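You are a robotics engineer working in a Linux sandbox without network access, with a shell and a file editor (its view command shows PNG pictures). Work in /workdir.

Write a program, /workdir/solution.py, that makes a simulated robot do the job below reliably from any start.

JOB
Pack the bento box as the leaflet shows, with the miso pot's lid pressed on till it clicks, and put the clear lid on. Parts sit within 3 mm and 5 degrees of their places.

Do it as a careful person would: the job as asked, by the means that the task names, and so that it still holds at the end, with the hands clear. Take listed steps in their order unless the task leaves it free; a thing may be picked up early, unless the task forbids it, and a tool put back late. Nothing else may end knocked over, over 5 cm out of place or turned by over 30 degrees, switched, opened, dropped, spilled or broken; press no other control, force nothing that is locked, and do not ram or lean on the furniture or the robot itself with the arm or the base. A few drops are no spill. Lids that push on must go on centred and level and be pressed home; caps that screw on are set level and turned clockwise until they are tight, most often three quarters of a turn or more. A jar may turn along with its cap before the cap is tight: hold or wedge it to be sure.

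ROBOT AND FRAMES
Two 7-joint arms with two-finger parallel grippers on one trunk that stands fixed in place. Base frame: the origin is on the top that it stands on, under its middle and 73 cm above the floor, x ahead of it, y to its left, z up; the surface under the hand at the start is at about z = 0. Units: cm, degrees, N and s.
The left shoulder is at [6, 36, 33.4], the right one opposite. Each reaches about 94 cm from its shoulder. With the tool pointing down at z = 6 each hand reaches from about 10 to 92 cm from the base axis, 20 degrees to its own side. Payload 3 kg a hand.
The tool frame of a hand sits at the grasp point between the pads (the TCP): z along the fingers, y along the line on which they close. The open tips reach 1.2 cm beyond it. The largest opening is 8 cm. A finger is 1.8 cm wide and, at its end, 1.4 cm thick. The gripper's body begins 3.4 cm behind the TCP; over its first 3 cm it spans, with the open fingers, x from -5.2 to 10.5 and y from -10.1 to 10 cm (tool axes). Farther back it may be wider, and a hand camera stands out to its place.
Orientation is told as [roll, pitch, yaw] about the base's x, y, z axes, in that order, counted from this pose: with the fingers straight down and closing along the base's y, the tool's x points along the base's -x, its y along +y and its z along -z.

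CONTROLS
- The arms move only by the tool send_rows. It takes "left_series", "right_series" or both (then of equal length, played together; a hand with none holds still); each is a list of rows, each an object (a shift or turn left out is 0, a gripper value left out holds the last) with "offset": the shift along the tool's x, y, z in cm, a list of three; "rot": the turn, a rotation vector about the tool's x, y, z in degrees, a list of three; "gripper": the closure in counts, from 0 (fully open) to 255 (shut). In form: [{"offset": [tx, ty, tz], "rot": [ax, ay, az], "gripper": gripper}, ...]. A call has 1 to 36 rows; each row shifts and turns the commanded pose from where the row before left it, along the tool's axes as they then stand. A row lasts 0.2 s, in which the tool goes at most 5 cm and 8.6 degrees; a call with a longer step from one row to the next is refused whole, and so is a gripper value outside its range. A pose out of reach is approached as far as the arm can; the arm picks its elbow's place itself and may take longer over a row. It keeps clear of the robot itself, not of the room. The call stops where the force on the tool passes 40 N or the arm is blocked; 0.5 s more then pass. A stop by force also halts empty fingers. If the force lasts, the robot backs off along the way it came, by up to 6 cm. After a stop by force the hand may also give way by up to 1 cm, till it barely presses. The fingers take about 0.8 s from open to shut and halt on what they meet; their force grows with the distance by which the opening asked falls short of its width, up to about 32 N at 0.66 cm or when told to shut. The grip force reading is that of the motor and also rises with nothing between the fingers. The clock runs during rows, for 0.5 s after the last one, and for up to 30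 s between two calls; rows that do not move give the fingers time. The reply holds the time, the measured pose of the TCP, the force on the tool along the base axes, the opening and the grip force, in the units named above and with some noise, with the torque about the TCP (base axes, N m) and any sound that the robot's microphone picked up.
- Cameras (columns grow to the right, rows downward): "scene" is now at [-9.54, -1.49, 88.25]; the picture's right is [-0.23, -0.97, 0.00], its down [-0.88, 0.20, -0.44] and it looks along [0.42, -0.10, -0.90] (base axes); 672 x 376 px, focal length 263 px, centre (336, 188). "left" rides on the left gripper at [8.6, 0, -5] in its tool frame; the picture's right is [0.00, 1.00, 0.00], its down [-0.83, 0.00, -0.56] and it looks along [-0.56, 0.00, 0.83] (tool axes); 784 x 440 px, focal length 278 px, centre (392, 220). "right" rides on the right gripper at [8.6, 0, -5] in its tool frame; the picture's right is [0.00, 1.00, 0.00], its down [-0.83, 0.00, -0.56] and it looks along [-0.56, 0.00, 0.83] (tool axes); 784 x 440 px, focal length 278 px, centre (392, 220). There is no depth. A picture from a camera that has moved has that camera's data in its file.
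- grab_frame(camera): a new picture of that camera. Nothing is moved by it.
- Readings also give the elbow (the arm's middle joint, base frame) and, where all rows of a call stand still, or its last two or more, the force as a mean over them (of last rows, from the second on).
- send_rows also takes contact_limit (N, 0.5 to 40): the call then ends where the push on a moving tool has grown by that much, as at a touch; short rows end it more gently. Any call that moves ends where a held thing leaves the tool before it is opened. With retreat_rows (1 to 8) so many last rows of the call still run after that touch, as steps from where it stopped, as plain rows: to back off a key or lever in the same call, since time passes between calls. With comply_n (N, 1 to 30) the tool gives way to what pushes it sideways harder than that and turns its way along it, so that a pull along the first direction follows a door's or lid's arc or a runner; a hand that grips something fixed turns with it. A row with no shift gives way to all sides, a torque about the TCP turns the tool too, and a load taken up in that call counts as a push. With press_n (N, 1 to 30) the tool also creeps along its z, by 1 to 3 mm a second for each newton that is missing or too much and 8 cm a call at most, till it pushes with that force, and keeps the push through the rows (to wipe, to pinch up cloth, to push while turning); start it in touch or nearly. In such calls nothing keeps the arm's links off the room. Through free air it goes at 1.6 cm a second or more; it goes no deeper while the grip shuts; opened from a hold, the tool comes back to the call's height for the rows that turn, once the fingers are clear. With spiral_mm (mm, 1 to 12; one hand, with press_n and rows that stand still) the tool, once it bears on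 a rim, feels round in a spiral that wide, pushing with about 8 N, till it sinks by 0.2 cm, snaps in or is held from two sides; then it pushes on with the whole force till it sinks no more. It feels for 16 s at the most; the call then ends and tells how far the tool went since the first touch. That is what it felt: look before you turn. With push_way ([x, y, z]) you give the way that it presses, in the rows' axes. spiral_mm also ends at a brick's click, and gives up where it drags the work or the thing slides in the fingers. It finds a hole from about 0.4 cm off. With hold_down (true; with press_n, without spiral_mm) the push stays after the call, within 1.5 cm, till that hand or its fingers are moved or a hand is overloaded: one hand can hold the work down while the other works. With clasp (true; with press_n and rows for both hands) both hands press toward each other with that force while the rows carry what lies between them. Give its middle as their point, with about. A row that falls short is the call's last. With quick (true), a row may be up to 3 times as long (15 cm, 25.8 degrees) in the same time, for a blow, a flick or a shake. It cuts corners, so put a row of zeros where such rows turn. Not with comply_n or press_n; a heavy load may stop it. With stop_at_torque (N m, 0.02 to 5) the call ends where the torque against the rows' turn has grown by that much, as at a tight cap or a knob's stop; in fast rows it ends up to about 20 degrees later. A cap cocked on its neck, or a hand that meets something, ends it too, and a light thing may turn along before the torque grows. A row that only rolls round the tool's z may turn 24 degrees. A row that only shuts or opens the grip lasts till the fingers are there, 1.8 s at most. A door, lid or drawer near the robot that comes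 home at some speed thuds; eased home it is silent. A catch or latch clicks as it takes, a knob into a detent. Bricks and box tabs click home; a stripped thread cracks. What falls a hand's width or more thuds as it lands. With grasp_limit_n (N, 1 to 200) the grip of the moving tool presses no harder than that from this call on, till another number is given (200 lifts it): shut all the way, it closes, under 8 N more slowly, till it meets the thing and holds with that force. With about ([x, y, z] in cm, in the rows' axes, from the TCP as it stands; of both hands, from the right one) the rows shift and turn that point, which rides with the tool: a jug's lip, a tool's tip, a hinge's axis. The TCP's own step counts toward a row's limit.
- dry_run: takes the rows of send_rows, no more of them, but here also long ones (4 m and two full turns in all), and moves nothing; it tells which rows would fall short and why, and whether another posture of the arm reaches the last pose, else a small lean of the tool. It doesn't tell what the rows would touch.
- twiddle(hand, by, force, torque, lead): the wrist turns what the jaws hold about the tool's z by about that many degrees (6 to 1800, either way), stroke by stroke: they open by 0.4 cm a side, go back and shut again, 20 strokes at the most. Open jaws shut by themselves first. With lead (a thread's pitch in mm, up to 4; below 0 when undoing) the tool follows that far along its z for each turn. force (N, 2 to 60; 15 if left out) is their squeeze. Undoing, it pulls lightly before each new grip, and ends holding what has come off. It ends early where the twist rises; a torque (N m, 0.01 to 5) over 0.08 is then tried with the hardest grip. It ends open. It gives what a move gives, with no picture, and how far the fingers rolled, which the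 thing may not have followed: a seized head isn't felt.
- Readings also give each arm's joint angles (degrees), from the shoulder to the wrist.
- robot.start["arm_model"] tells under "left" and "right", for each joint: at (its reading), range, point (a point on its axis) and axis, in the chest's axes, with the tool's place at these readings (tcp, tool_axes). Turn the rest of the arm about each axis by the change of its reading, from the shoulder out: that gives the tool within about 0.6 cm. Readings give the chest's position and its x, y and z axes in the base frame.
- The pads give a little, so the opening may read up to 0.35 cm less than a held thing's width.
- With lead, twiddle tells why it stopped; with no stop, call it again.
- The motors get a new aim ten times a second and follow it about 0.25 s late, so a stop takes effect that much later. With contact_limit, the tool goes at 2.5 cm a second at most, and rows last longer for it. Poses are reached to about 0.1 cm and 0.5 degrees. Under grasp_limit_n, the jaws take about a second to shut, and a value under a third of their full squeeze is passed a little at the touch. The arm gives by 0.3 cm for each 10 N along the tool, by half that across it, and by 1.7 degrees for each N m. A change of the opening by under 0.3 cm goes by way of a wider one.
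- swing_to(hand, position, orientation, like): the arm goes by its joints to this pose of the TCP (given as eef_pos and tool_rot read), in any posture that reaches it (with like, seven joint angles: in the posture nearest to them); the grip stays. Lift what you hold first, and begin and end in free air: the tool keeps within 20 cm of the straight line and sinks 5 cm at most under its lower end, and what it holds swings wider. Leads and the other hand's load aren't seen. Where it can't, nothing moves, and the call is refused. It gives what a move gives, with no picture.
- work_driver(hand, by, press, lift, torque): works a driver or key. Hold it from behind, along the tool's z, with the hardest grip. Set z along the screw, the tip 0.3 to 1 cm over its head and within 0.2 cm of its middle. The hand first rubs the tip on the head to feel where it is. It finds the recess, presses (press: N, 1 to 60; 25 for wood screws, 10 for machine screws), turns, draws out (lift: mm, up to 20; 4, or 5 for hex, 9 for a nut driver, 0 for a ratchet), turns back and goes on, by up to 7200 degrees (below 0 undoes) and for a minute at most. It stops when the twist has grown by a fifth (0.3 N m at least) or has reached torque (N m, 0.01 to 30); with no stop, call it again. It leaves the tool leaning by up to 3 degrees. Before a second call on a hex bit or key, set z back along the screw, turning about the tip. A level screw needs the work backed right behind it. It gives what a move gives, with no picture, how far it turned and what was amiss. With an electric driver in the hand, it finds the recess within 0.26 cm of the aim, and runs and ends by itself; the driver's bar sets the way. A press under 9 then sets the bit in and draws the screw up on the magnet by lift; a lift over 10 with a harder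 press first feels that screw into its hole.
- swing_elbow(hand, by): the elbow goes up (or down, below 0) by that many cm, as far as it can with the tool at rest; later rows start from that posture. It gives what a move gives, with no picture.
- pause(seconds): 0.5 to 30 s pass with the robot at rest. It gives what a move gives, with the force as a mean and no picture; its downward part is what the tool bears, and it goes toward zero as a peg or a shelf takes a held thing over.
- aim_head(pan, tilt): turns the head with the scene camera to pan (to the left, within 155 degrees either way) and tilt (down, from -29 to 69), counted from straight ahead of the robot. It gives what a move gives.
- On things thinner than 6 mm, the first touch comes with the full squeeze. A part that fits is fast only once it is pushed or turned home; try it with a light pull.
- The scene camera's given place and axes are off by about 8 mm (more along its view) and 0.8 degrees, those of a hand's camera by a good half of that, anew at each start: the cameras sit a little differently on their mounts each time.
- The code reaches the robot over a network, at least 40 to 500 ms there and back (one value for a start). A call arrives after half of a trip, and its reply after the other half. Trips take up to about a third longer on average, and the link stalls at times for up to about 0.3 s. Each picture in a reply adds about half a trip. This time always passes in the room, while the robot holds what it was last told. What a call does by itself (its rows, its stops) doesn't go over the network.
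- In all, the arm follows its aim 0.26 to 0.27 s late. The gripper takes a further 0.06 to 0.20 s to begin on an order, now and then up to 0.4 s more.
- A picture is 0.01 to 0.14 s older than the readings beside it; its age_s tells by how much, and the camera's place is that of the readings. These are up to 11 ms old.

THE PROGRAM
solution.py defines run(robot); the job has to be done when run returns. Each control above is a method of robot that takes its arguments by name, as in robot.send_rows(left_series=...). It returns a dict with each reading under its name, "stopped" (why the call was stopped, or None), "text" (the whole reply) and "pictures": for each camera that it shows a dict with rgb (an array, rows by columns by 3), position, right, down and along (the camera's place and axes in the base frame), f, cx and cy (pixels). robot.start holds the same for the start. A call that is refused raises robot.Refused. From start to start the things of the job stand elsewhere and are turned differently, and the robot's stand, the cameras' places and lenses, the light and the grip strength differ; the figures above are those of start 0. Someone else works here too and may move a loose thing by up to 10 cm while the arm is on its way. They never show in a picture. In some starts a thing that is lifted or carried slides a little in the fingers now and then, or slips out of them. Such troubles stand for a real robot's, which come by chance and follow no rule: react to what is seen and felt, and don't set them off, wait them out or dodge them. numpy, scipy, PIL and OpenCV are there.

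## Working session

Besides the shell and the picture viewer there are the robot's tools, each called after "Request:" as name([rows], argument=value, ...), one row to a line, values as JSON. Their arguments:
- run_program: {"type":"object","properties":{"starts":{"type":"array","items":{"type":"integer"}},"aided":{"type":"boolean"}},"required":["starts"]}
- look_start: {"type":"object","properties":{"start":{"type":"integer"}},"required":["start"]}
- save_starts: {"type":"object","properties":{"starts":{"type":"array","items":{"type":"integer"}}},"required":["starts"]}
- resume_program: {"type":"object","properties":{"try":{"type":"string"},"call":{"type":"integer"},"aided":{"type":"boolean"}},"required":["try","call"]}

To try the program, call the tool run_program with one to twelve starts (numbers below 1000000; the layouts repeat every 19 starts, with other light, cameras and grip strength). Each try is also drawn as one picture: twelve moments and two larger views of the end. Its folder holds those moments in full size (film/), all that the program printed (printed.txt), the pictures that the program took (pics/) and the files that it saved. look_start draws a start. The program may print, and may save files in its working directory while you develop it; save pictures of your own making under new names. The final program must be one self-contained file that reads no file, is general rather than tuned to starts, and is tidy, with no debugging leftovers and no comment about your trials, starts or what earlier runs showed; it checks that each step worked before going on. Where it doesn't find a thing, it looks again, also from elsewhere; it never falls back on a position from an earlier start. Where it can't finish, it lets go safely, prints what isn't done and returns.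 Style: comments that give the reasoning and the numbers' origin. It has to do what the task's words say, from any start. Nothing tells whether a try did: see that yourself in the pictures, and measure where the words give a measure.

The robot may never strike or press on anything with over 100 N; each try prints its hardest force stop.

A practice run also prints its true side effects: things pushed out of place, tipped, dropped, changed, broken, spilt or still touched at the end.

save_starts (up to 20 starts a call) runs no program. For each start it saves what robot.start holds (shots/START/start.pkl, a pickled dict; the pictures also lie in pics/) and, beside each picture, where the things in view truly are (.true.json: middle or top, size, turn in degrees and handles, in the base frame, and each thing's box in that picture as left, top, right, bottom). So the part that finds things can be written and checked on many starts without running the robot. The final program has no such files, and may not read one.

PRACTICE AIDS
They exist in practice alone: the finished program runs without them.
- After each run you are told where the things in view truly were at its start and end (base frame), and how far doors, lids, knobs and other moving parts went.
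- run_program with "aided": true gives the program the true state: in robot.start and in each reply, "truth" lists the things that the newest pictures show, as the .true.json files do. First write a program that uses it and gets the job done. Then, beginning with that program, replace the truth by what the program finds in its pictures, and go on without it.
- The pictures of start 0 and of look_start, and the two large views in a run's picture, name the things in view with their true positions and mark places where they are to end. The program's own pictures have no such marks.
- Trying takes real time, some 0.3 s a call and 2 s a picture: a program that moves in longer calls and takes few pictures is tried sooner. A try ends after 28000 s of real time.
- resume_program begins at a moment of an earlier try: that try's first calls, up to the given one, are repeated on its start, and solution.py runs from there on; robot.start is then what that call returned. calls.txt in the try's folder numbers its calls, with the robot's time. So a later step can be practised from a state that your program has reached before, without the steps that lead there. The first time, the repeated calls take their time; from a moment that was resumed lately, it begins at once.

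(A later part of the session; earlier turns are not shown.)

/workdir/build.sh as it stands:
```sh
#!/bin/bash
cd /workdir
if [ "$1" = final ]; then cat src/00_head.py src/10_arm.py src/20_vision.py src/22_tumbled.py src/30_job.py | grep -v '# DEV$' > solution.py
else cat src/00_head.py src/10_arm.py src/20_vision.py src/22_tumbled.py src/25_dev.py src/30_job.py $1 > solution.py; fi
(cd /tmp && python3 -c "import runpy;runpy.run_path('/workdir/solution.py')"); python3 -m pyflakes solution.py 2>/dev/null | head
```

```bash
cd /workdir; cat src/22_tumbled.py src/25_dev.py
```

```text
# ------------------------------------------------------------------ seeing what has tumbled

def loft(rings, *paints):
    """A surface through rings of points, with the colour of each strip between two of them."""
    return np.array(rings, np.float32), paints * ((len(rings) - 1) // len(paints))


def lathed(profile, *paints):
    return loft([ring(width, width, z)[::3] for width, z in profile], *paints)


def frame_ring(a, b, z, counts):
    """Points spread along a rectangle, so many on each side and on each end."""
    corners = np.array([[a, b, 0], [-a, b, 0], [-a, -b, 0], [a, -b, 0], [a, b, 0]]) / 2 + [0, 0, z]
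    return np.vstack([np.linspace(p, q, count, endpoint=False)
                      for p, q, count in zip(corners, corners[1:], counts * 2)])


def bar(length, width, low, high, paint):
    """An upright plate, as sections along its length."""
    stops = np.linspace(-length / 2, length / 2, int(length / 1.7) + 1)
    sections = [(0, 0, stops[0]), *((width, high - low, x) for x in stops), (0, 0, stops[-1])]
    return loft([frame_ring(*section, (1, 4))[:, [2, 0, 1]] + [0, 0, (low + high) / 2] for section in sections], paint)


def globe(width, height, paint):
    angles = np.radians(np.arange(-90, 91, 30))
    return lathed(zip(width * np.cos(angles), height / 2 * (1 + np.sin(angles))), paint)


def can(bottom, top, height):
    return [(0, 0), (0.6 * bottom, 0), (bottom, 0), ((bottom + top) / 2, height / 2),
            (top, height), (0.6 * top, height), (0, height)]


# Each thing's whole surface, by which it is known however it lies.
SOLIDS = {
    BOX: [loft([frame_ring(24.4 - inset, 18.4 - inset, z, (16, 12)) for inset, z in (
        (0.5, 0), (0.3, 1.6), (0.1, 3.2), (0, RIM), (0.8, RIM), (0.8, 3.3), (0.8, 1.9), (0.8, FLOOR))], 'dark')],
    SHEET: [loft([[[x, LEAN * z, z] for x in np.linspace(-21, 21, 9)] for z in np.linspace(0, 26.2, 9)], 'print')],
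    LONG_DIVIDER: [bar(23.4, 0.4, 0, 3.8, 'lacquer')],
    SHORT_DIVIDER: [bar(17.4, 0.4, 0, 3.8, 'lacquer')],
    RICE: [loft([ring(width, width, y, width / 4)[1::3][::-1, [0, 2, 1]] + [0, 0, 1.5] for width, y in (
        (0, -2.45), (2.0, -2.4), (2.85, -2.0), (2.85, -1), (2.9, 0), (2.85, 1), (2.85, 2.0), (2.0, 2.4), (0, 2.45))],
        *['white'] * 3, 'black', 'black', *['white'] * 3)],
    OMELETTE: [loft([ring(3.15 * k, 4.75 * k, z, 1.17 * k)[1::3] for k, z in can(1, 1, 2.36)], 'egg')],
    GREEN_CUP: [lathed(can(3.9, 4.7, 2.05), 'green')],
    ORANGE_CUP: [lathed(can(3.9, 4.7, 2.05), 'orange')],
    MEATBALL: [globe(3.0, 2.9, 'meat')],
    TOMATO: [globe(2.8, 2.65, 'scarlet')],
    SUSHI: [lathed(can(2.95, 2.95, 2.56), 'filling', 'white', 'black', 'black', 'white', 'filling')],
    POT: [lathed([(0, 0), (2.7, 0), (2.75, 1.0), (2.75, 1.9), (2.35, 2.58), (2.0, 2.58), (0, 2.58)],
                 *['china'] * 5, 'brown')],
    POT_LID: [lathed(can(3.06, 3.06, 1.05), 'cobalt')],
    CLEAR_LID: [loft([frame_ring(25.4 - inset, 19.4 - inset, z, (8, 6))
                      for inset, z in ((0, 0), (0, 1.3), (0.8, 1.3), (0.8, 0), (0, 0))], 'dark'),
                bar(6.0, 1.2, 1.3, 3.3, 'dark')],
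}
# These look the same upside down but for the marks on one face: whether that is the upper one.
MARKED = {OMELETTE: True, SUSHI: True, POT_LID: False}
# The match above which a thing is taken to be there, if not 0.55: midway between true and false ones.
FAINT = {MEATBALL: 0.3, CLEAR_LID: 0.3, LONG_DIVIDER: 0.35, SHORT_DIVIDER: 0.35}
RANDOM = np.random.default_rng(0)


def contrast(a, b):
    """How plainly colours differ, from 0 to 1; a sixth in brightness is plain."""
    return np.minimum(np.linalg.norm(a - b, axis=-1) / (np.abs(a + b) + 0.1).sum(-1) / 0.05, 1)


class Clues:
    """What a picture has to tell about a part, once the known things are accounted for.

    Each of its maps has three layers: how much a pixel is of the part's colour, how much
    it counts (not at all where a known thing of that colour is), and the known things' distance.
    """

    def __init__(self, view, part, known):
        self.view, faces = view, []
        for thing in known:
            for rings, paints in SOLIDS[thing.part]:
                here = placed(thing.pose, rings)
                there = np.roll(here, -1, 1)
                quads = np.stack([here[:-1], there[:-1], there[1:], here[1:]], 2)
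                distances = np.linalg.norm(quads - view.position, axis=3).max(2)
                faces += [(distances[k, n], paints[k], quads[k, n])
                          for k, n in np.argwhere(((quads - view.position) @ view.axes[2]).min(2) > 1)]
        names = sorted({paint for _, paint, _ in faces})
        distance, painted = np.full_like(view.clear, 999), np.full_like(view.clear, -1)
        for far, paint, quad in sorted(faces, key=lambda face: -face[0]):
            corners = np.round(view.project(quad)).astype(np.int32)
            cv2.fillConvexPoly(distance, corners, far)
            cv2.fillConvexPoly(painted, corners, names.index(paint))
        explained = sum(view.paint(paint) * cv2.dilate(np.uint8(painted == k), np.ones((5, 5)))
                        for k, paint in enumerate(names)).clip(0, 1)
        shares = {paint: view.paint(paint) for _, paints in SOLIDS[part] for paint in paints}
        shares['any'] = np.max(list(shares.values()), axis=0)
        self.maps = {paint: np.dstack([share * (1 - explained) * view.clear, (1 - share * explained) * view.clear,
                                       distance]).astype(np.float32) for paint, share in shares.items()}
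        # Nor does an edge tell anything where a known thing has one.
        self.maps['any'][cv2.morphologyEx(painted, cv2.MORPH_GRADIENT, np.ones((5, 5))) > 0, :2] = 0
        steps = cv2.morphologyEx(view.rgb, cv2.MORPH_GRADIENT, np.ones((5, 5)))
        self.maps['edge'] = self.maps['any'].copy()
        self.maps['edge'][..., 0] *= contrast(view.rgb, view.rgb - steps)

    def read(self, paint, pixels, distances):
        """The first two layers at these pixels, or nothing where a known thing is nearer."""
        layers = self.view.sample_many(self.maps[paint], pixels.reshape(-1, 2)).reshape(*distances.shape, 3)
        return np.moveaxis(layers[..., :2], -1, 0) * (distances < layers[..., 2] + 0.3)

    def tally(self, points, paints, slack):
        """Counts (agreeing, visible, all) for each of many placings of a loft (placing, ring, point).

        They are given first for the faces' colours, then for a step in colour within `slack` cm of the outline.
        """
        view, counts = self.view, np.zeros((2, 3, len(points)))
        distances = np.linalg.norm(points - view.position, axis=3)
        here = view.project(points).astype(np.float32)
        there = np.roll(here, -1, 2)
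        up, across = there[:, 1:] - here[:, :-1], here[:, 1:] - there[:, :-1]
        areas = np.maximum(across[..., 0] * up[..., 1] - across[..., 1] * up[..., 0], 0)
        middles = (here[:, 1:] + here[:, :-1] + there[:, 1:] + there[:, :-1]) / 4
        for k, paint in enumerate(paints):
            agreeing, visible = self.read(paint, middles[:, k], (distances[:, k] + distances[:, k + 1]) / 2)
            counts[0] += (np.array([agreeing, visible, np.ones_like(visible)]) * areas[:, k]).sum(2)
        # The outline runs between the faces that are turned to the camera and the others.
        shown = (areas > 0).astype(np.int8)
        for start, end, side in ((here[:, 1:-1], there[:, 1:-1], shown[:, 1:] - shown[:, :-1]),
                                 (here[:, 1:], here[:, :-1], shown - np.roll(shown, 1, 2))):
            on = np.nonzero(side)
            middle, step, distance = (start[on] + end[on]) / 2, end[on] - start[on], distances[:, 1:][on]
            length = np.hypot(*step.T) + 1e-6
            inward = step[:, ::-1] * [1, -1] * (side[on] * np.maximum(slack * view.focal / distance, 1) / length)[:, None]
            inner, outer = (view.sample_many(view.rgb, middle + k * inward) for k in (1, -1))
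            (own, visible), (beyond, _) = (self.read('any', middle + k * inward, distance) for k in (1, -1))
            agreeing = own * contrast(inner, outer) * (1 - 0.4 * beyond)
            counts[1] += [np.bincount(on[0], weights * length, len(points)) for weights in (agreeing, visible, 1)]
        return counts


def surface(part, pose):
    return placed(pose, SOLIDS[part][0][0].reshape(-1, 3))


def about_middle(part, middle, turn):
    """The pose of a thing with its middle there and this attitude."""
    return np.append(middle - turn.apply([0, 0, part.size[2] / 2]), turn.as_euler('ZYX', degrees=True))


def rolled(part, pose, angle, axis='x'):
    return about_middle(part, middle_of(part, pose), attitude(pose) * Rotation.from_euler(axis, angle, degrees=True))


def guesses(clues, part, near, radius):
    """Attitudes and middles of a part, strewn over the pixels of its colours."""
    large, (length, _, height) = part.large, part.size
    spots = near[:2] + RANDOM.uniform(-1, 1, (400000, 2)) * (radius + length / 2)
    spots = np.c_[spots, RANDOM.uniform(0.2, 6.0 + 2 * large, len(spots))]
    seen = np.mean([clue.read('edge' if large else 'any', clue.view.project(spots), np.zeros(len(spots)))[0]
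                    for clue in clues], axis=0) ** 4 + 1e-9
    spots = RANDOM.choice(spots, 24000 if large else 4000, p=seen / seen.sum())
    if not large:
        return Rotation.random(len(spots), RANDOM), spots
    # A long thing lies nearly level (a divider on any of its sides), and the spot is anywhere on its edges.
    angles = np.c_[RANDOM.uniform(-180, 180, len(spots)), RANDOM.normal(0, 8, (len(spots), 2))]
    angles[:, 2] += 90 * (part in DIVIDERS) * RANDOM.integers(0, 2, len(spots))
    turns, points = Rotation.from_euler('ZYX', angles, degrees=True), surface(part, np.zeros(4))
    edges = points[(points[:, 2] < 0.1) | (points[:, 2] > points[:, 2].max() - 0.1)]
    middles = spots - turns.apply(RANDOM.choice(edges, len(spots)) - [0, 0, height / 2])
    within = (np.hypot(*(middles[:, :2] - near[:2]).T) < radius) & (middles[:, 2] > 0)
    return turns[within], middles[within]


def match(clues, part, turns, middles, slack):
    """How well each of many guesses agrees with the pictures: 1 at best.

    The outline counts the more, the nearer the guesses have come; for a divider, which is
    as red as the box's floor, it alone counts. In doubt, a thing lies low.
    """
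    scores, turns = [], turns.as_matrix().transpose(0, 2, 1)
    for rings, paints in SOLIDS[part]:
        points = (rings.reshape(-1, 3) - [0, 0, part.size[2] / 2]) @ turns + middles[:, None]
        counts = sum(clue.tally(points.reshape(-1, *rings.shape), paints, slack) for clue in clues)
        colour, edges = counts[:, 0] / np.maximum(counts[:, 1], 0.6 * counts[:, 2] + 1e-6)
        sunk = np.maximum(-0.15 - points[..., 2].min(1), 0)
        scores.append(edges + (0.2 + slack) * (colour - edges) * (part not in DIVIDERS) - 0.3 * sunk)
    return np.mean(scores, axis=0) - 0.03 * (middles[:, 2] - 2)


def climb(clues, part, turns, middles, free=1):
    """(match, pose) of the best guess, after all have climbed by ever smaller random steps.

    `free` scales the steps along and about the thing's own axes. The worse guesses are given up on the way.
    """
    size = np.array(part.size)
    scores = np.concatenate([match(clues, part, turns[k:k + 1000], middles[k:k + 1000], 0.4)
                             for k in range(0, len(middles), 1000)])
    # A turn moves the thing's far ends by as much as a shift does.
    scale = np.r_[1, 1, 1, 2 / np.hypot(size[[1, 2, 0]], size[[2, 0, 1]])] * free
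    for step, keep in zip(np.geomspace(0.7, 0.04, 36), np.geomspace(200, 6, 36).astype(int)):
        parents = np.argsort(-scores)[:keep]
        keep, brood = len(parents), 700 // keep + 2
        moves = RANDOM.normal(0, step * scale, (keep, brood, 6)) * (RANDOM.random((keep, brood, 6)) < 0.5)
        moves[:, 0] = 0
        moves, parents = moves.reshape(-1, 6), np.repeat(parents, brood)
        middles = middles[parents] + turns[parents].apply(moves[:, :3])
        turns = turns[parents] * Rotation.from_rotvec(moves[:, 3:])
        scores = match(clues, part, turns, middles, np.clip(step, 0.1, 0.4))
        fittest = scores.reshape(keep, brood).argmax(1) + brood * np.arange(keep)
        turns, middles, scores = turns[fittest], middles[fittest], scores[fittest]
    best = int(scores.argmax())
    return scores[best], about_middle(part, middles[best], turns[best])


def refine(clues, part, pose, free):
    return climb(clues, part, Rotation.concatenate([attitude(pose)] * 3), np.tile(middle_of(part, pose), (3, 1)), free)


def best_pose(clues, part, near, radius):
    """(match, pose) of the likeliest way in which a part lies within `radius` of a place.

    Of the poses that have the same outline, it is the most upright, unless a divider's slot tells.
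    """
    score, pose = climb(clues, part, *guesses(clues, part, near, radius))
    if part in DIVIDERS:
        slotted = by_slot(clues, part, pose)
        if slotted is not None:
            score, pose = refine(clues, part, slotted, [0, 1, 1, 1, 1, 1])
            slotted = by_slot(clues, part, pose)
        if slotted is not None:
            return score, slotted
        score *= 0.65
    if part in BALLS:
        return score, about_middle(part, middle_of(part, pose), attitude([0, 0, 0, -90]))
    angles = (0, 90, 180, 270) if part is RICE else (0, 180) if part in (*MARKED, *DIVIDERS) else (0,)
    return score, min((rolled(part, pose, angle, 'y') for angle in angles), key=tilt)


def by_slot(clues, part, pose):
    """A divider's pose set right by the slot in its middle. None if that does not show.

    The long divider has it in its upper half, the short one in its lower half.
    """
    shifts, plainness, facing = np.arange(-0.7, 0.7, 0.05 / part.size[0]) * part.size[0], 0, []
    for clue in clues:
        ray = attitude(pose).inv().apply(clue.view.position - pose[:3])
        grid = np.meshgrid([0.5, 0.8, 1.1, 1.4, 2.4, 2.7, 3.0, 3.3], shifts, indexing='ij')
        points = placed(pose, np.stack([grid[1], 0 * grid[0], grid[0]], -1))
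        pixels = clue.view.project(points)
        visible = clue.read('lacquer', pixels, np.linalg.norm(points - clue.view.position, axis=2))[1]
        colours = clue.view.sample(clue.view.rgb, pixels).reshape(2, 4, -1, 3).mean(1)
        steps = (np.linalg.norm(colours - np.roll(colours, k, 1), axis=2) for k in (11, -11))
        notch = np.minimum(*steps) / (colours.sum(2).mean() + 0.1) * visible.reshape(2, 4, -1).mean(1)
        facing.append(abs(ray[1]) / np.linalg.norm(ray))
        # Glare crosses both halves.
        plainness += (notch - notch[::-1]) * facing[-1]
    plainness = gaussian_filter1d(plainness, 3) / max(sum(facing), 0.8)
    note('   slot plainness', plainness.max(), np.array(facing))  # DEV
    # A slot comes to 0.07 or more, chance to 0.02.
    if plainness.max() < 0.04:
        return None
    upper, k = np.unravel_index(plainness.argmax(), plainness.shape)
    pose = np.append(placed(pose, [shifts[k], 0, 0]), pose[3:])
    return rolled(part, pose, 180 * (upper != (part is LONG_DIVIDER)))


def markings(view, part, pose):
    """By how much dark lines (grains of rice, an omelette's spiral, a lid's hollow) dim a tenth of the upper face."""
    x, y = np.mgrid[-1.4:1.41:0.04, -1.4:1.41:0.04]
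    face = placed(pose, np.stack([x, y, 0 * x + part.size[2]], -1))
    light = np.log(view.sample(view.rgb, view.project(face)).sum(2) + 0.01)
    lines = cv2.morphologyEx(light, cv2.MORPH_BLACKHAT, cv2.getStructuringElement(cv2.MORPH_ELLIPSE, (7, 7)))
    return np.percentile(lines[disc(0.8 * (part is not OMELETTE), 1.2)(x, y)], 90)

import pickle,sys,traceback
np.set_printoptions(suppress=True,precision=2,linewidth=250)
TRACE=open('trace.txt','w',buffering=1)
NOTES=open('notes.txt','w',buffering=1)
def note(*a): print(*[('%.2f'%x if isinstance(x,float) else x) for x in a if x is not None],file=NOTES)
class Dev:
    def __init__(s): s.log=[];s.T=None;s.tag=None;s.calls=0;s.clock=0
    def wrap(s,robot):
        class R:
            Refused=robot.Refused;start=robot.start
            def __getattr__(_,n):
                def call(**k):
                    s.calls+=1;r=getattr(robot,n)(**k);s.clock=r.get('clock',s.clock)
                    try:
                        fr=[x.name for x in traceback.extract_stack()[-8:-1] if x.name not in('_send','move','<listcomp>','<genexpr>')][-3:];me=sys._getframe(1).f_locals.get('self');me=me if isinstance(me,Arm) else me.arm;sd=me.side
                        if n=='dry_run': print(s.calls,n,sd,'/'.join(fr),r['text'][:600].replace('\n',' | '),file=TRACE)
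                        elif n!='grab_frame':
                            at=np.r_[r[sd+'_eef_pos'],r[sd+'_tool_rot'][::-1]];e=at-me.aim;e[3]=wrap(e[3])
                            print(s.calls,'t%.0f'%s.clock,n[:5],sd[0],'/'.join(fr),'n%d'%len(k.get(sd+'_series',[])),'at',at.round(1),'e',e,'o%.2f'%r[sd+'_opening'],'F',np.round(r[sd+'_wrist_force'],1),'J',np.round(r[sd+'_joint angles']).astype(int),s.extra(r,300),file=TRACE)
                    except Exception as x: print(s.calls,n,'trace failed',repr(x),file=TRACE)
                    if n=='grab_frame':
                        s.T=r.get('truth');f=sys._getframe(1);P=f.f_locals['self'];a=P.arm
                        names=[x.name for x in traceback.extract_stack()[-6:-1] if x.name not in('look','look_from','look_down_on','<listcomp>','mark')]
                        s.log.append(dict(tag=s.tag or names[-1],side=a.side,truth=s.T or [],at=a.at,opening=a.opening,holding=a.holding,mount=P.mounts.get(a.side),box=P.box,call=s.calls,colour=P.colours.get(a.side),things=[(t.part.name,t.pose.copy()) for t in P.things]));s.tag=None
                        pickle.dump(s.log,open('log.pkl','wb'));note('   [pic %d call %d t %.0f %s]'%(len(s.log)-1,s.calls,s.clock,s.log[-1]['tag']))
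                    elif 'heard' in r.get('text','') or (r.get('stopped') and 'as much as was asked' not in r.get('text','')): note('   <%d>'%s.calls,s.extra(r))
                    return r
                return call
        return R()
    def extra(s,a,n=110):
        t=a['text'] if isinstance(a,dict) else a.text
        return ' | '.join(l[:n].replace('; the commanded pose is now the measured one','') for l in t.split('\n') if not l.startswith(('left','right','chest','head','clock','truth','stops so far')))
    def true(s,part,near):
        c=[t for t in s.T or [] if t['name']==part.name]
        if not c: return None,None
        t=min(c,key=lambda t:apart(t['centre'],near));return np.array([*t['centre'][:2],t['foot_top_z'][0],t['yaw']],float),t
    def error(s,part,pose):
        p,t=s.true(part,pose)
        if p is None: return None
        e=pose-p;e[3]=wrap(e[3],part.period) if part.period else 0
        return 'err %s'%e+(' tilt %d'%t['tilt'] if t['tilt']>1 else '')
    def slide(s,arm,part,held):
        p,t=s.true(part,arm.at)
        if p is None: return None
        e=relative(arm.at[:4],p)-held;e[3]=wrap(e[3],part.period) if part.period else 0
        return 'slide %s tilt %d'%(e,t['tilt'])
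    def result(s,part,pose,place,box):
        p,t=s.true(part,pose);b,_=s.true(BOX,pose)
        if p is None or b is None: return None
        b[3]=-90+wrap(b[3]+90,180);b[3]=np.clip(box[3],b[3]-.5,b[3]+.5);e=relative(b,p)-place;e[3]=wrap(e[3],part.period) if part.period else 0
        return '%s tilt %d top %.1f'%(e,t['tilt'],t['foot_top_z'][1])
    def lying(s,part,near):
        c=[t for t in s.T or [] if t['name']==part.name]
        if not c: return None
        t=min(c,key=lambda t:apart(t['centre'],near));return 'true %s yaw %d tilt %d'%(t['centre'],t['yaw'],t['tilt'])
    def mark(s,P,tag): s.tag=tag;P.look()
DEV=Dev()
```

```bash
cd /workdir; cat src/20_vision.py
```

```text
# ------------------------------------------------------------------ seeing

# Pictures are balanced so that the lit table has this colour, which makes rice white.
TABLE_COLOUR = np.array([0.89, 1.0, 0.95], np.float32)

# Colours as soft ranges (from none, to full, to full, to none) of hue, saturation, value.
ANY = (-999, -998, 998, 999)
PAINTS = {
    'dark': (ANY, ANY, (-2, -1, 0.32, 0.50)),
    'pitch': (ANY, ANY, (-2, -1, 0.13, 0.22)),
    'nori': (ANY, (-2, -1, 0.22, 0.31), (-2, -1, 0.38, 0.55)),
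    'grey': (ANY, (-2, -1, 0.045, 0.08), (0.36, 0.52, 9, 10)),
    'dusk': (ANY, (-2, -1, 0.045, 0.08), (0.18, 0.30, 9, 10)),
    'blush': ((-55, -35, 45, 70), (-2, -1, 0.14, 0.22), (0.36, 0.52, 9, 10)),
    'red': ((-28, -14, 9, 16), (0.26, 0.42, 2, 3), (0.06, 0.14, 9, 10)),
    'sheen': ((-40, -25, 8, 16), (0.06, 0.12, 2, 3), (0.85, 1.05, 9, 10)),
    'scarlet': ((0, 4, 14, 20), (0.45, 0.60, 2, 3), (0.10, 0.22, 9, 10)),
    'brown': ((4, 11, 27, 33), (0.16, 0.28, 0.68, 0.80), (0.04, 0.10, 0.80, 1.0)),
    'meat': ((4, 11, 27, 33), (0.16, 0.28, 0.68, 0.80), (0.04, 0.10, 0.50, 0.66)),
    'orange': ((15, 21, 33, 38), (0.42, 0.62, 2, 3), (0.10, 0.22, 9, 10)),
    'yellow': ((30, 36, 52, 62), (0.26, 0.40, 2, 3), (0.15, 0.30, 9, 10)),
    'green': ((60, 78, 125, 140), (0.20, 0.34, 2, 3), (0.05, 0.12, 9, 10)),
    'blue': ((200, 208, 232, 245), (0.46, 0.58, 2, 3), (0.10, 0.20, 9, 10)),
    'violet': ((211, 216, 290, 300), (0.16, 0.28, 2, 3), (0.08, 0.16, 9, 10)),
    'board': ((192, 200, 214, 222), (0.22, 0.30, 0.44, 0.52), (0.20, 0.32, 9, 10)),
    'print': (ANY, ANY, ANY),
    'table': ((70, 95, 165, 185), (0.04, 0.07, 0.16, 0.22), (0.35, 0.48, 9, 10)),
}
# White things turn pinkish in the light that the box's red floor throws back.
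MIXTURES = {'white': ('grey', 'blush'), 'black': ('nori', 'pitch'), 'rice': ('white', 'black'),
            'lacquer': ('red', 'sheen'), 'egg': ('yellow', 'orange'), 'china': ('white', 'dusk'),
            'cobalt': ('blue', 'violet'), 'filling': ('white', 'orange', 'green')}


class View:
    """A hand camera's picture with its place in the room."""

    def __init__(self, picture, tcp, mount, opening, load=0.0):
        self.raw = cv2.GaussianBlur(picture['rgb'].astype(np.float32), (0, 0), 0.7) + 1
        self.focal = picture['f']
        self.middle = np.array([picture['cx'], picture['cy']]) - 0.5   # as pixel indices
        axes = np.array([picture[k] for k in ('right', 'down', 'along')], float)
        c, s = heading(CAMERA_DOWN)
        self.tcp, self.tool = tcp, axes.T @ [[0, 1, 0], [-c, 0, -s], [-s, 0, c]]
        # The place given with a picture is about 1 mm aside from what the tool's
        # own reading implies, and it is that reading that the grip goes by.
        self.given = tcp + self.tool @ CAMERA_MOUNT, axes
        self.opening, self.load = opening, load   # how far a held thing reaches past the TCP
        self.rgb, self.hsv, self.paints = None, None, {}
        self.remount(mount)
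        self.mask_fingers()

    def remount(self, mount):
        """`mount`: the camera's shift and turn from where it is said to be, in its own axes."""
        position, axes = self.given
        self.position = position + mount[:3] @ axes
        self.axes = Rotation.from_rotvec(mount[3:], degrees=True).as_matrix().T @ axes

    def balance(self, table):
        self.rgb = self.raw * (TABLE_COLOUR / np.float32(table))
        self.hsv = cv2.cvtColor(self.rgb, cv2.COLOR_RGB2HSV)
        self.hsv[..., 0] = (self.hsv[..., 0] + 60) % 360 - 60

    def project(self, points):
        seen = (points - self.position) @ self.axes.T
        pixels = self.middle + self.focal * seen[..., :2] / np.maximum(seen[..., 2:], 0.5)
        return np.clip(pixels, -9000, 9000)

    def mask_fingers(self):
        """Sets `clear`, which is 1 where the fingers and their load don't hide the room."""
        clear = np.ones(self.raw.shape[:2], np.float32)
        # Each finger as two convex pieces, given by their sections (inner y, outer y, z).
        pieces = [[[x, side * (self.opening / 2 + y), z] for *ys, z in piece for y in ys for x in (-1, 1)]
                  for piece in (((0, 1.4, TIP), (0, 1.4, -0.6)), ((0, 1.4, -0.6), (1.5, 4.0, -4.5)))
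                  for side in (-1, 1)]
        if self.load:
            pieces.append(list(product((-1.7, 1.7), (-self.opening / 2, self.opening / 2), (-0.5, self.load))))
        for corners in pieces:
            hull = cv2.convexHull(self.project(np.array(corners) @ self.tool.T + self.tcp).astype(np.int32))
            cv2.fillConvexPoly(clear, hull, 0)
        self.clear = cv2.erode(clear, np.ones((7, 7)), borderValue=0)

    def paint(self, name):
        """How much each pixel is of this colour, from 0 to 1."""
        if name not in self.paints:
            if name in ('light', 'shade'):
                # These have no bounds: any step of a fifth in brightness makes an edge.
                share = np.log(self.hsv[..., 2]) * (1.5 if name == 'light' else -1.5)
            elif name in MIXTURES:
                share = np.minimum(sum(self.paint(part) for part in MIXTURES[name]), 1)
            else:
                share = 1
                for k, (a, b, c, d) in enumerate(PAINTS[name]):
                    value = self.hsv[..., k]
                    share = share * np.clip(np.minimum((value - a) / (b - a), (d - value) / (d - c)), 0, 1)
            self.paints[name] = share
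        return self.paints[name]

    @staticmethod
    def sample(image, pixels):
        pixels = pixels.astype(np.float32)
        return cv2.remap(image, pixels[..., 0], pixels[..., 1], cv2.INTER_LINEAR)

    def sample_many(self, image, pixels):
        """Like `sample`, of three layers, for a list of pixels that may be longer than OpenCV takes."""
        rows = np.resize(pixels, (len(pixels) // 1000 + 1, 1000, 2))
        return self.sample(image, rows).reshape(-1, 3)[:len(pixels)]

    def from_above(self, image, xs, ys, z):
        """The picture as a map of the level z; rows follow x and columns y."""
        grid = np.stack(np.meshgrid(xs, ys, [z], indexing='ij'), -1)[:, :, 0]
        return self.sample(image, self.project(grid))


def ring(a, b, z, corner=None):
    """Points round a rectangle with rounded corners (a circle if none is given), at height z."""
    corner = a / 2 if corner is None else corner
    directions = heading(np.arange(3.75, 360, 7.5)).T
    points = np.sign(directions) * [a / 2 - corner, b / 2 - corner] + corner * directions
    if a > 10:
        # A long side may pass behind the camera; it needs points on its visible part.
        points = np.vstack(np.linspace(points, np.roll(points, 1, 0), 10, endpoint=False))
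    return np.c_[points, np.full(len(points), z)]


def turned(*profile):
    """Points on a round body, from (diameter, height) pairs."""
    return np.vstack([ring(width, width, z) for width, z in profile])


def ball(width, height):
    angles = np.radians(np.arange(-84, 90, 12))
    return turned(*zip(width * np.cos(angles), height / 2 * (1 + np.sin(angles))))


def slab(a, b, corner, low, high):
    return np.vstack([ring(a, b, low, corner), ring(a, b, high, corner)])


def loaf(*profile):
    """Points on a rice roll, from the (width, y) of its rounded square sections."""
    sections = [ring(width, width, y, 0.75) for width, y in profile]
    return np.vstack(sections)[:, [0, 2, 1]] + [0, 0, 1.5]


def rounded(a, b, corner, low, high):
    """The band from `low` to `high` outside (below 0: inside) a rounded rectangle's edge."""
    def inside(x, y):
        dx, dy = np.abs(x) - a / 2 + corner, np.abs(y) - b / 2 + corner
        beyond = np.hypot(np.maximum(dx, 0), np.maximum(dy, 0)) + np.minimum(np.maximum(dx, dy), 0) - corner
        return (beyond >= low) & (beyond <= high)
    return inside


def disc(low, high):
    return rounded(0, 0, 0, low, high)


def blob(paint, z, a, b=None, corner=None):
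    """The patches of a thing of one colour that stands free."""
    shape = (a, b or a, corner or a / 2)
    return [(paint, 1, z, rounded(*shape, -9, -0.15)), (paint, -0.8, z, rounded(*shape, 0.5, 1.1))]


def cup_look(paint):
    """Its floor may be filled, or mirror the lamp, so it is known by its wall alone."""
    return Look([(paint, 1, 1.8, disc(1.7, 2.15)), (paint, -0.8, 1.5, disc(2.75, 3.35))],
                [(paint, turned((3.9, 0), (4.7, 2.0)))], lumps=0.08)


def divider_look(length):
    """Its sides mirror the table, so it is known by its top edge alone."""
    return Look([('lacquer', 1, 3.8, rounded(length, 0.36, 0, -9, 0)),
                 ('lacquer', -0.5, 3.8, lambda x, y: (abs(abs(x) - length / 2 - 1.5) < 1) & (abs(y) < 0.4)),
                 ('lacquer', -0.5, 3.4, lambda x, y: (abs(x) < length / 2) & (abs(abs(y) - 1.8) < 0.3))],
                [('lacquer', ring(length, 0.4, 3.8, 0.01))])


# How each thing looks, as measured in close pictures. `patches` (colour, weight, height,
# region seen from above) find it roughly; `bodies` (colour, points of a convex body)
# give the outlines that are then fitted to the picture's edges. `plain` is the share of
# these outlines that shows, where bodies hide each other or the ground is of the same
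# colour, and `lumps` is how far the real outline strays from them.
Look = namedtuple('Look', 'patches bodies plain lumps', defaults=[1.0, 0.0])
LOOKS = {
    BOX: Look([('dark', 0.8, 4.8, rounded(24.4, 18.4, 0.8, -0.7, -0.1)),
               ('dark', -0.7, 4.0, rounded(24.4, 18.4, 0.8, 0.8, 1.6)),
               ('red', 0.4, 0.5, rounded(24.4, 18.4, 0.8, -9, -2))],
              [('dark', np.vstack([ring(23.8, 17.8, 0, 0.8), ring(24.42, 18.42, 4.55, 0.8),
                                   ring(24.3, 18.3, 4.68, 0.8)]))]),
    CLEAR_LID: Look([('dark', 0.7, 1.0, rounded(25.4, 19.4, 0, -0.45, 0)),
                     ('dark', 0.4, 3.0, rounded(6, 1.2, 0, -9, -0.1)),
                     ('dark', -0.7, 1.0, rounded(25.4, 19.4, 0, -2.4, -1.4)),
                     ('dark', -0.4, 1.0, rounded(25.4, 19.4, 0, 0.8, 1.4))],
                    [('dark', slab(25.35, 19.33, 0.01, 0, 1.27))]),
    SHEET: Look([('grey', 1.3, 1.0, lambda x, y: (abs(x) < 20.5) & (abs(y - 1.2) < 0.8)),
                 ('grey', -1.0, 0.0, lambda x, y: (abs(x) < 20.5) & (abs(y + 1.0) < 0.6)),
                 ('grey', -0.5, 0.5, lambda x, y: (abs(abs(x) - 22.5) < 0.9) & (abs(y) < 0.9))],
                [('grey', np.array([[x, LEAN * z, z] for x in np.linspace(-21, 21, 15)
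                                    for z in np.linspace(0.45, 26.2, 15)]))]),
    LONG_DIVIDER: divider_look(23.4),
    SHORT_DIVIDER: divider_look(17.4),
    RICE: Look([('black', 0.5, 2.4, rounded(2.4, 1.7, 0, -9, 0)),
                ('white', 0.5, 2.4, lambda x, y: (abs(x) < 1.1) & (abs(y - 1.7) < 0.5)),
                ('white', 0.5, 2.4, lambda x, y: (abs(x) < 1.1) & (abs(y + 1.7) < 0.5)),
                ('white', -0.5, 2.4, rounded(2.4, 1.7, 0, -9, 0)),
                ('rice', -0.4, 1.8, lambda x, y: (abs(x) < 1.5) & (abs(abs(y) - 3.3) < 0.4))],
               [('white', loaf((2.1, -2.36), (2.82, -2.06), (2.82, -1.0))),
                ('white', loaf((2.1, 2.36), (2.82, 2.06), (2.82, 1.0))),
                ('black', loaf((2.88, -0.98), (2.88, 0.98)))], 0.7, 0.08),
    OMELETTE: Look(blob('yellow', 1.5, 3.2, 4.8, 1.2),
                   [('yellow', slab(3.11, 4.7, 1.17, 0.04, 2.32))], lumps=0.13),
    SUSHI: Look([('white', 1.1, 2.6, disc(0.7, 1.3)), ('white', -0.9, 2.6, disc(1.7, 2.1)),
                 ('white', -0.2, 2.6, disc(0, 0.4)), ('brown', -0.6, 2.6, disc(0.6, 1.0))],
                [('light', turned((2.92, 2.55)))]),
    POT: Look([('brown', 0.6, 2.6, disc(0, 0.9)), ('white', 0.5, 2.6, disc(1.1, 1.4)),
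               ('brown', -0.8, 2.6, disc(1.3, 1.8))],
              [('brown', turned((2.0, 2.58)))]),
    POT_LID: Look(blob('blue', 0.7, 3.1), [('blue', turned((3.06, 0), (3.06, 1.0)))]),
    GREEN_CUP: cup_look('green'),
    ORANGE_CUP: cup_look('orange'),
    TOMATO: Look(blob('scarlet', 1.3, 2.9), [('scarlet', ball(2.82, 2.55))]),
    MEATBALL: Look([('meat', 1.15, 1.4, disc(0, 1.3)), ('meat', -0.4, 1.4, disc(1.95, 2.55))],
                   [('shade', ball(3.0, 2.75))], 0.85, 0.13),
}


def likeness(view, part, pose):
    """How well the colours at a pose agree with the part's patches: about 1 at best."""
    reach = max(part.size[:2]) / 2 + 2.6
    x, y = np.mgrid[-reach:reach:0.17, -reach:reach:0.17]
    score = 0.0
    for paint, weight, z, inside in LOOKS[part].patches:
        within = inside(x, y)
        pixels = view.project(placed(pose, np.c_[x[within], y[within], np.full(within.sum(), z)]))
        seen = view.sample(view.clear, pixels[None])
        score += weight * (view.sample(view.paint(paint), pixels[None]) * seen).sum() / max(seen.sum(), 0.3 * seen.size)
    return score


def matches(view, part, middle, radius, foot):
    """Rough poses of `part` within `radius` of a place, the likeliest first."""
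    cell = 0.3 if part.large else 0.2
    half = int((np.hypot(*part.size[:2]) / 2 + 2.2) / cell)
    steps = np.arange(-int(radius / cell) - half, int(radius / cell) + half + 1) * cell
    dx, dy = np.mgrid[-half:half + 1, -half:half + 1] * cell
    patches = LOOKS[part].patches
    maps = [view.from_above(view.paint(paint) * view.clear, middle[0] + steps, middle[1] + steps, foot + z)
            for paint, _, z, _ in patches]
    best = np.full((len(steps), len(steps)), -9.0, np.float32)
    best_yaw = np.zeros_like(best)
    for yaw in np.arange(-180, 0, 3 if part.large else 10) if part.period == 180 else [-90]:
        c, s = heading(yaw)
        score = 0
        for image, (_, weight, _, inside) in zip(maps, patches):
            kernel = inside(c * dx + s * dy, c * dy - s * dx).astype(np.float32)
            score = score + cv2.filter2D(image, -1, kernel * (weight / max(kernel.sum(), 1)))
        best_yaw[score > best] = yaw
        best = np.maximum(best, score)
    best[np.hypot(*np.meshgrid(steps, steps)) > radius] = -9
    found = []
    while len(found) < 8 and best.max() > 0.3:
        i, j = np.unravel_index(best.argmax(), best.shape)
        found.append(np.array([middle[0] + steps[i], middle[1] + steps[j], foot, best_yaw[i, j]]))
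        cv2.circle(best, (int(j), int(i)), int(2.2 / cell), -9, -1)
    return found


def outline(view, pose, body):
    """Points of a convex body along its outline, 3 pixels apart, with outward normals."""
    body = body[(placed(pose, body) - view.position) @ view.axes[2] > 2]
    if len(body) < 3:
        return np.zeros((0, 3)), np.zeros((0, 2))
    pixels = view.project(placed(pose, body))
    order = cv2.convexHull(pixels.astype(np.float32), returnPoints=False)[:, 0]
    order = np.append(order, order[0])
    sides = np.diff(pixels[order], axis=0)
    lengths = np.hypot(*sides.T) + 1e-9
    run = np.append(0, np.cumsum(lengths))
    stops = np.linspace(0, run[-1], int(max(run[-1] / 3, 24)), endpoint=False)
    k = np.searchsorted(run, stops, side='right') - 1
    share = ((stops - run[k]) / lengths[k])[:, None]
    points = body[order[k]] * (1 - share) + body[order[k + 1]] * share
    within = (np.abs(view.project(placed(pose, points)) - view.middle) < view.middle).all(1)
    return points[within], (sides[k] / lengths[k, None])[within, ::-1] * [1, -1]


# For each visible point of an outline: the point, the outline's normal and the picture's
# edge that was found along it. `visible` also lists the points that found none.
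Edges = namedtuple('Edges', 'view points normals pixels visible')


def find_edges(view, pose, bodies, reach):
    """Looks up to `reach` cm to both sides of the outlines for where their colour ends."""
    parts = [[np.zeros((0, n)) for n in (3, 2, 2, 3)]]
    for paint, body in bodies:
        points, normals = outline(view, pose, body)
        if not len(points):
            continue
        pixels = view.project(placed(pose, points))
        span = np.clip(reach * pixels_per_cm(view, pose), 2.5, 30)
        offsets = np.arange(-np.ceil(span) - 2.5, np.ceil(span) + 2.6, 0.5)
        lines = pixels[:, None] + normals[:, None] * offsets[:, None]
        colours, share = view.sample(view.rgb, lines), view.sample(view.paint(paint), lines)
        visible = view.sample(view.clear, lines[:, len(offsets) // 2 - 4:][:, :9]).min(1) > 0.5
        if paint == 'dark':
            # Black lacquer has dashes of light along its edges, and its walls mirror the
            # table: take the darkest of neighbouring lines, and the upper edges alone.
            colours = minimum_filter1d(colours, 7, axis=0, mode='wrap')
            share = -minimum_filter1d(-share, 7, axis=0, mode='wrap')
            visible &= points[:, 2] > 0.9 * body[:, 2].max()
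        step = np.linalg.norm(colours[:, 2:] - colours[:, :-2], axis=2)[:, 3:-3]
        strength = step * np.clip(share[:, :-8] - share[:, 8:], 0, 1)
        offsets = offsets[4:-4]
        k = (strength * np.exp(-0.5 * (offsets / span) ** 2))[:, 1:-1].argmax(1) + 1
        rows = np.arange(len(k))
        good = (strength[rows, k] > 0.012) & (share[rows, k] - share[rows, k + 8] > 0.3)
        # The edge is the middle of the steepest stretch next to that place.
        near = np.abs(np.arange(len(offsets)) - k[:, None]) <= 3
        weights = np.maximum(step * near - 0.6 * (step * near).max(1, keepdims=True), 0) + 1e-12
        shift = weights @ offsets / weights.sum(1)
        keep = good & visible
        parts.append((points[keep], normals[keep], (pixels + normals * shift[:, None])[keep], points[visible]))
    return Edges(view, *map(np.vstack, zip(*parts)))


def misfit(edges, pose):
    """Pixels by which the outline at this pose misses each edge."""
    return ((edges.view.project(placed(pose, edges.points)) - edges.pixels) * edges.normals).sum(1)


def pixels_per_cm(view, pose):
    return view.focal / np.linalg.norm(view.position - pose[:3])


def support(edges, pose, part, strict=True):
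    """The share of the visible outline that lies on an edge of the picture.

    A frame's long sides still fit when it has slid along them, so strictly
    its sides and its ends are counted apart, and the worse of them tells.
    """
    slack = max(1.5, 1.5 * LOOKS[part].lumps * pixels_per_cm(edges.view, pose))
    close = edges.points[np.abs(misfit(edges, pose)) < slack]
    if not (strict and part in (BOX, CLEAR_LID)):
        return min(len(close) / max(len(edges.visible), 1) / LOOKS[part].plain, 1)
    ends = [np.abs(points[:, 0]) - np.abs(points[:, 1]) > 3 for points in (close, edges.visible)]
    return min((ends[0] == end).sum() / max((ends[1] == end).sum(), 20) for end in (True, False))


def fit(view, part, pose, free=(0, 1, 3), reach=0.6, strict=True):
    """Moves the `free` numbers of a pose till the outlines lie on the picture's edges.

    Gives the pose and its support.
    """
    pose, free, look = np.array(pose, float), list(free), LOOKS[part]
    for reach in (reach, reach * 0.6, min(reach * 0.35, 0.2), 0.15):
        edges = find_edges(view, pose, look.bodies, max(reach, 2 * look.lumps))
        if len(edges.points) < 10:
            return pose, 0.0

        def residuals(change):
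            moved = pose.copy()
            moved[free] += change
            # The small pull keeps in place what the visible edges leave open.
            return np.append(misfit(edges, moved), 0.2 * change)
        scale = max(0.5 + 3 * (reach - 0.15), look.lumps * pixels_per_cm(view, pose))
        pose[free] += least_squares(residuals, np.zeros(len(free)), loss='cauchy',
                                    f_scale=scale, max_nfev=12).x
    return pose, support(edges, pose, part, strict)


def filling_turn(view, pose):
    """A sushi roll's yaw: the way from its green filling to its orange one. None if unseen."""
    steps = np.arange(-0.9, 0.91, 0.05)
    offsets = np.stack(np.meshgrid(steps, steps, indexing='ij'), -1)
    colour = view.from_above(view.rgb, pose[0] + steps, pose[1] + steps, pose[2] + 2.57)
    warmth = (colour[..., 0] - colour[..., 1]) / (colour.max() + 1e-6)
    middles = []
    for side in (-warmth, warmth):
        weight = np.maximum(side - side.max() / 2, 0)
        if not side.max() > 0.06:
            return None
        middles.append(np.tensordot(weight, offsets) / weight.sum())
    return bearing(middles[1] - middles[0])


def between_ends(view, part, pose):
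    """A divider's pose slid to midway between its ends. None unless both are seen.

    Glare can pale an end too much for `fit`, but it stays redder than the table.
    """
    shifts, falls = np.arange(-3, 3.01, 0.02), []
    for end in (-1, 1):
        line = np.c_[end * part.size[0] / 2 + shifts, 0 * shifts, 0 * shifts + part.size[2]]
        pixels = view.project(placed(pose, line))[None]
        red, green, _ = view.sample(view.rgb, pixels)[0].T + 1e-3
        fall = -end * gaussian_filter1d((red - green) / (red + green), 5, order=1)
        falls.append(np.maximum(fall, 0) * view.sample(view.clear, pixels)[0])
    both = np.sqrt(falls[0] * falls[1])
    return compose(pose, np.array([shifts[both.argmax()], 0, 0, 0])) if both.max() > 0.004 else None


def table_colour(view, known=None):
    """The lit table's colour in this picture: the commonest tint on the work area.

    Once a camera's tint is known, only the brightness is measured again.
    """
    colours = view.from_above(view.raw * view.clear[..., None],
                              np.arange(8, 56, 0.5), np.arange(-48, 48, 0.5), 0).reshape(-1, 3)
    colours = colours[colours.min(1) > 25]
    tints = np.log(colours[:, [0, 2]] / colours[:, [1]])
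    if known is None:
        counts, reds, blues = np.histogram2d(*tints.T, bins=60, range=[[-0.6, 0.6]] * 2)
        i, j = np.unravel_index(cv2.GaussianBlur(counts, (0, 0), 1).argmax(), counts.shape)
        tint = np.array([reds[i], blues[j]]) + 0.01
    else:
        tint = np.log(known[[0, 2]] / known[1])
    table = colours[np.hypot(*(tints - tint).T) < 0.04]
    if len(table) < 100:
        return known
    lit = np.median(table[table[:, 1] >= np.median(table[:, 1])], axis=0)
    return lit if known is None else known * lit[1] / known[1]


def calibrate(views, box):
    """The camera's true mount, from pictures of the box taken with the hand turned.

    Gives the mount, the box's pose and how well the worst picture agrees with both.
    """
    mount = np.zeros(6)
    poses = [fit(view, BOX, box, free=(0, 1, 2, 3), reach=1.5)[0] for view in views]
    for reach in (0.2, 0.2, 0.15):
        found = [find_edges(view, pose, LOOKS[BOX].bodies, reach) for view, pose in zip(views, poses)]

        def residuals(x):
            for view in views:
                view.remount(x[:6])
            return np.concatenate([misfit(edges, np.array([x[6], x[7], 0, x[8]])) for edges in found]
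                                  + [0.5 * x[:6]])
        x = np.r_[mount, box[[0, 1, 3]]]
        for scale in (4, 0.5):
            x = least_squares(residuals, x, loss='cauchy', f_scale=scale, max_nfev=25).x
        residuals(x)
        mount, box = x[:6], np.array([x[6], x[7], 0, x[8]])
        poses = [box] * len(views)
    for view in views:
        view.mask_fingers()
    return mount, box, min(support(edges, box, BOX, strict=False) for edges in found)
```

```bash
cd /workdir; cp tools/exp_rec.py /tmp/exp_rec.py; ./build.sh /tmp/exp_rec.py; ls runs | tail -3; cat tools/rec.sh tools/sum.sh
```

```text
049_start131
049_start132
049_start133
#!/bin/bash
# the story of each mishap in a run
grep -E "BRING|RIGHTING|FIND|LOST|LIES|examine|DRAG|search|MISSED|PUT BACK|BLOCKED|   found|HAND OVER|INJECT|REVIEW|NO NUDGE" /workdir/runs/$1/notes.txt | awk '/^BRING/{ if (n>0) printf "%s", buf; buf=$0 "\n"; n=($0 ~ /fetch|rescue/); next} {buf=buf $0 "\n"; if ($0 !~ /REVIEW/) n++} END{ if (n>0) printf "%s", buf}' | sed -E 's/ +/ /g' | cut -c1-${2:-190}
#!/bin/bash
# one-screen summary of a batch: events and worst true errors at the review
for d in /workdir/runs/$1_start*; do echo "== $(basename $d) $(cat $d/printed.txt 2>/dev/null | head -3) $(grep -c leant $d/trace.txt | grep -v '^0$' | sed 's/^/LEANT /')"
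python3 - $d <<'P'
import sys,re,numpy as np,itertools
N=open(sys.argv[1]+'/notes.txt').read().split('\n');part='';ev=[];rev=False;res=[]
for n in N:
    if n.startswith('BRING'): part=n[6:].split(' [')[0];side=re.search(r'(left|right)',n)[1][0];ev.append((part,side,[]))
    if n.startswith('REVIEW'): rev=True;res=[];ev.append(('REV','',[]))
    for k in ('HAND OVER','DRAG','LOST','MISSED','BLOCKED','PUT BACK','NO NUDGE','NUDGE','PINCH','FIND','lid touch','aside 0.','aside -','   no ','passed its limit','RIGHTING','Traceback'):
        if k in n and ev: ev[-1][2].append(k.strip());break
    m=re.match(r'RESULT (.+?) (\[.*)?true \[(.*?)\] tilt (\d+)',n)
    if m and rev: v=[float(x) for x in m[3].split()];res.append((m[1].split()[0],round(float(np.hypot(*v[:2])),2),abs(v[3]),int(m[4])))
def short(e): return ','.join(k+('x%d'%n if (n:=len(list(g)))>1 else '') for k,g in itertools.groupby(e))
L=['%s(%s) %s'%(p.split()[0],s,short(e)) for p,s,e in ev if e and set(e)-{'lid touch','NUDGE','RIGHTING','no'} or e.count('lid touch')>1]
print('  ','; '.join(k+(' X%d'%n if (n:=len(list(g)))>1 else '') for k,g in itertools.groupby(L))[:900])
if res: print('   worst',[r[:2] for r in sorted(res,key=lambda r:-r[1])[:3]],'turn',max(r[2] for r in res),'tilts',[(r[0],r[3]) for r in res if r[3]>2])
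P
done
```

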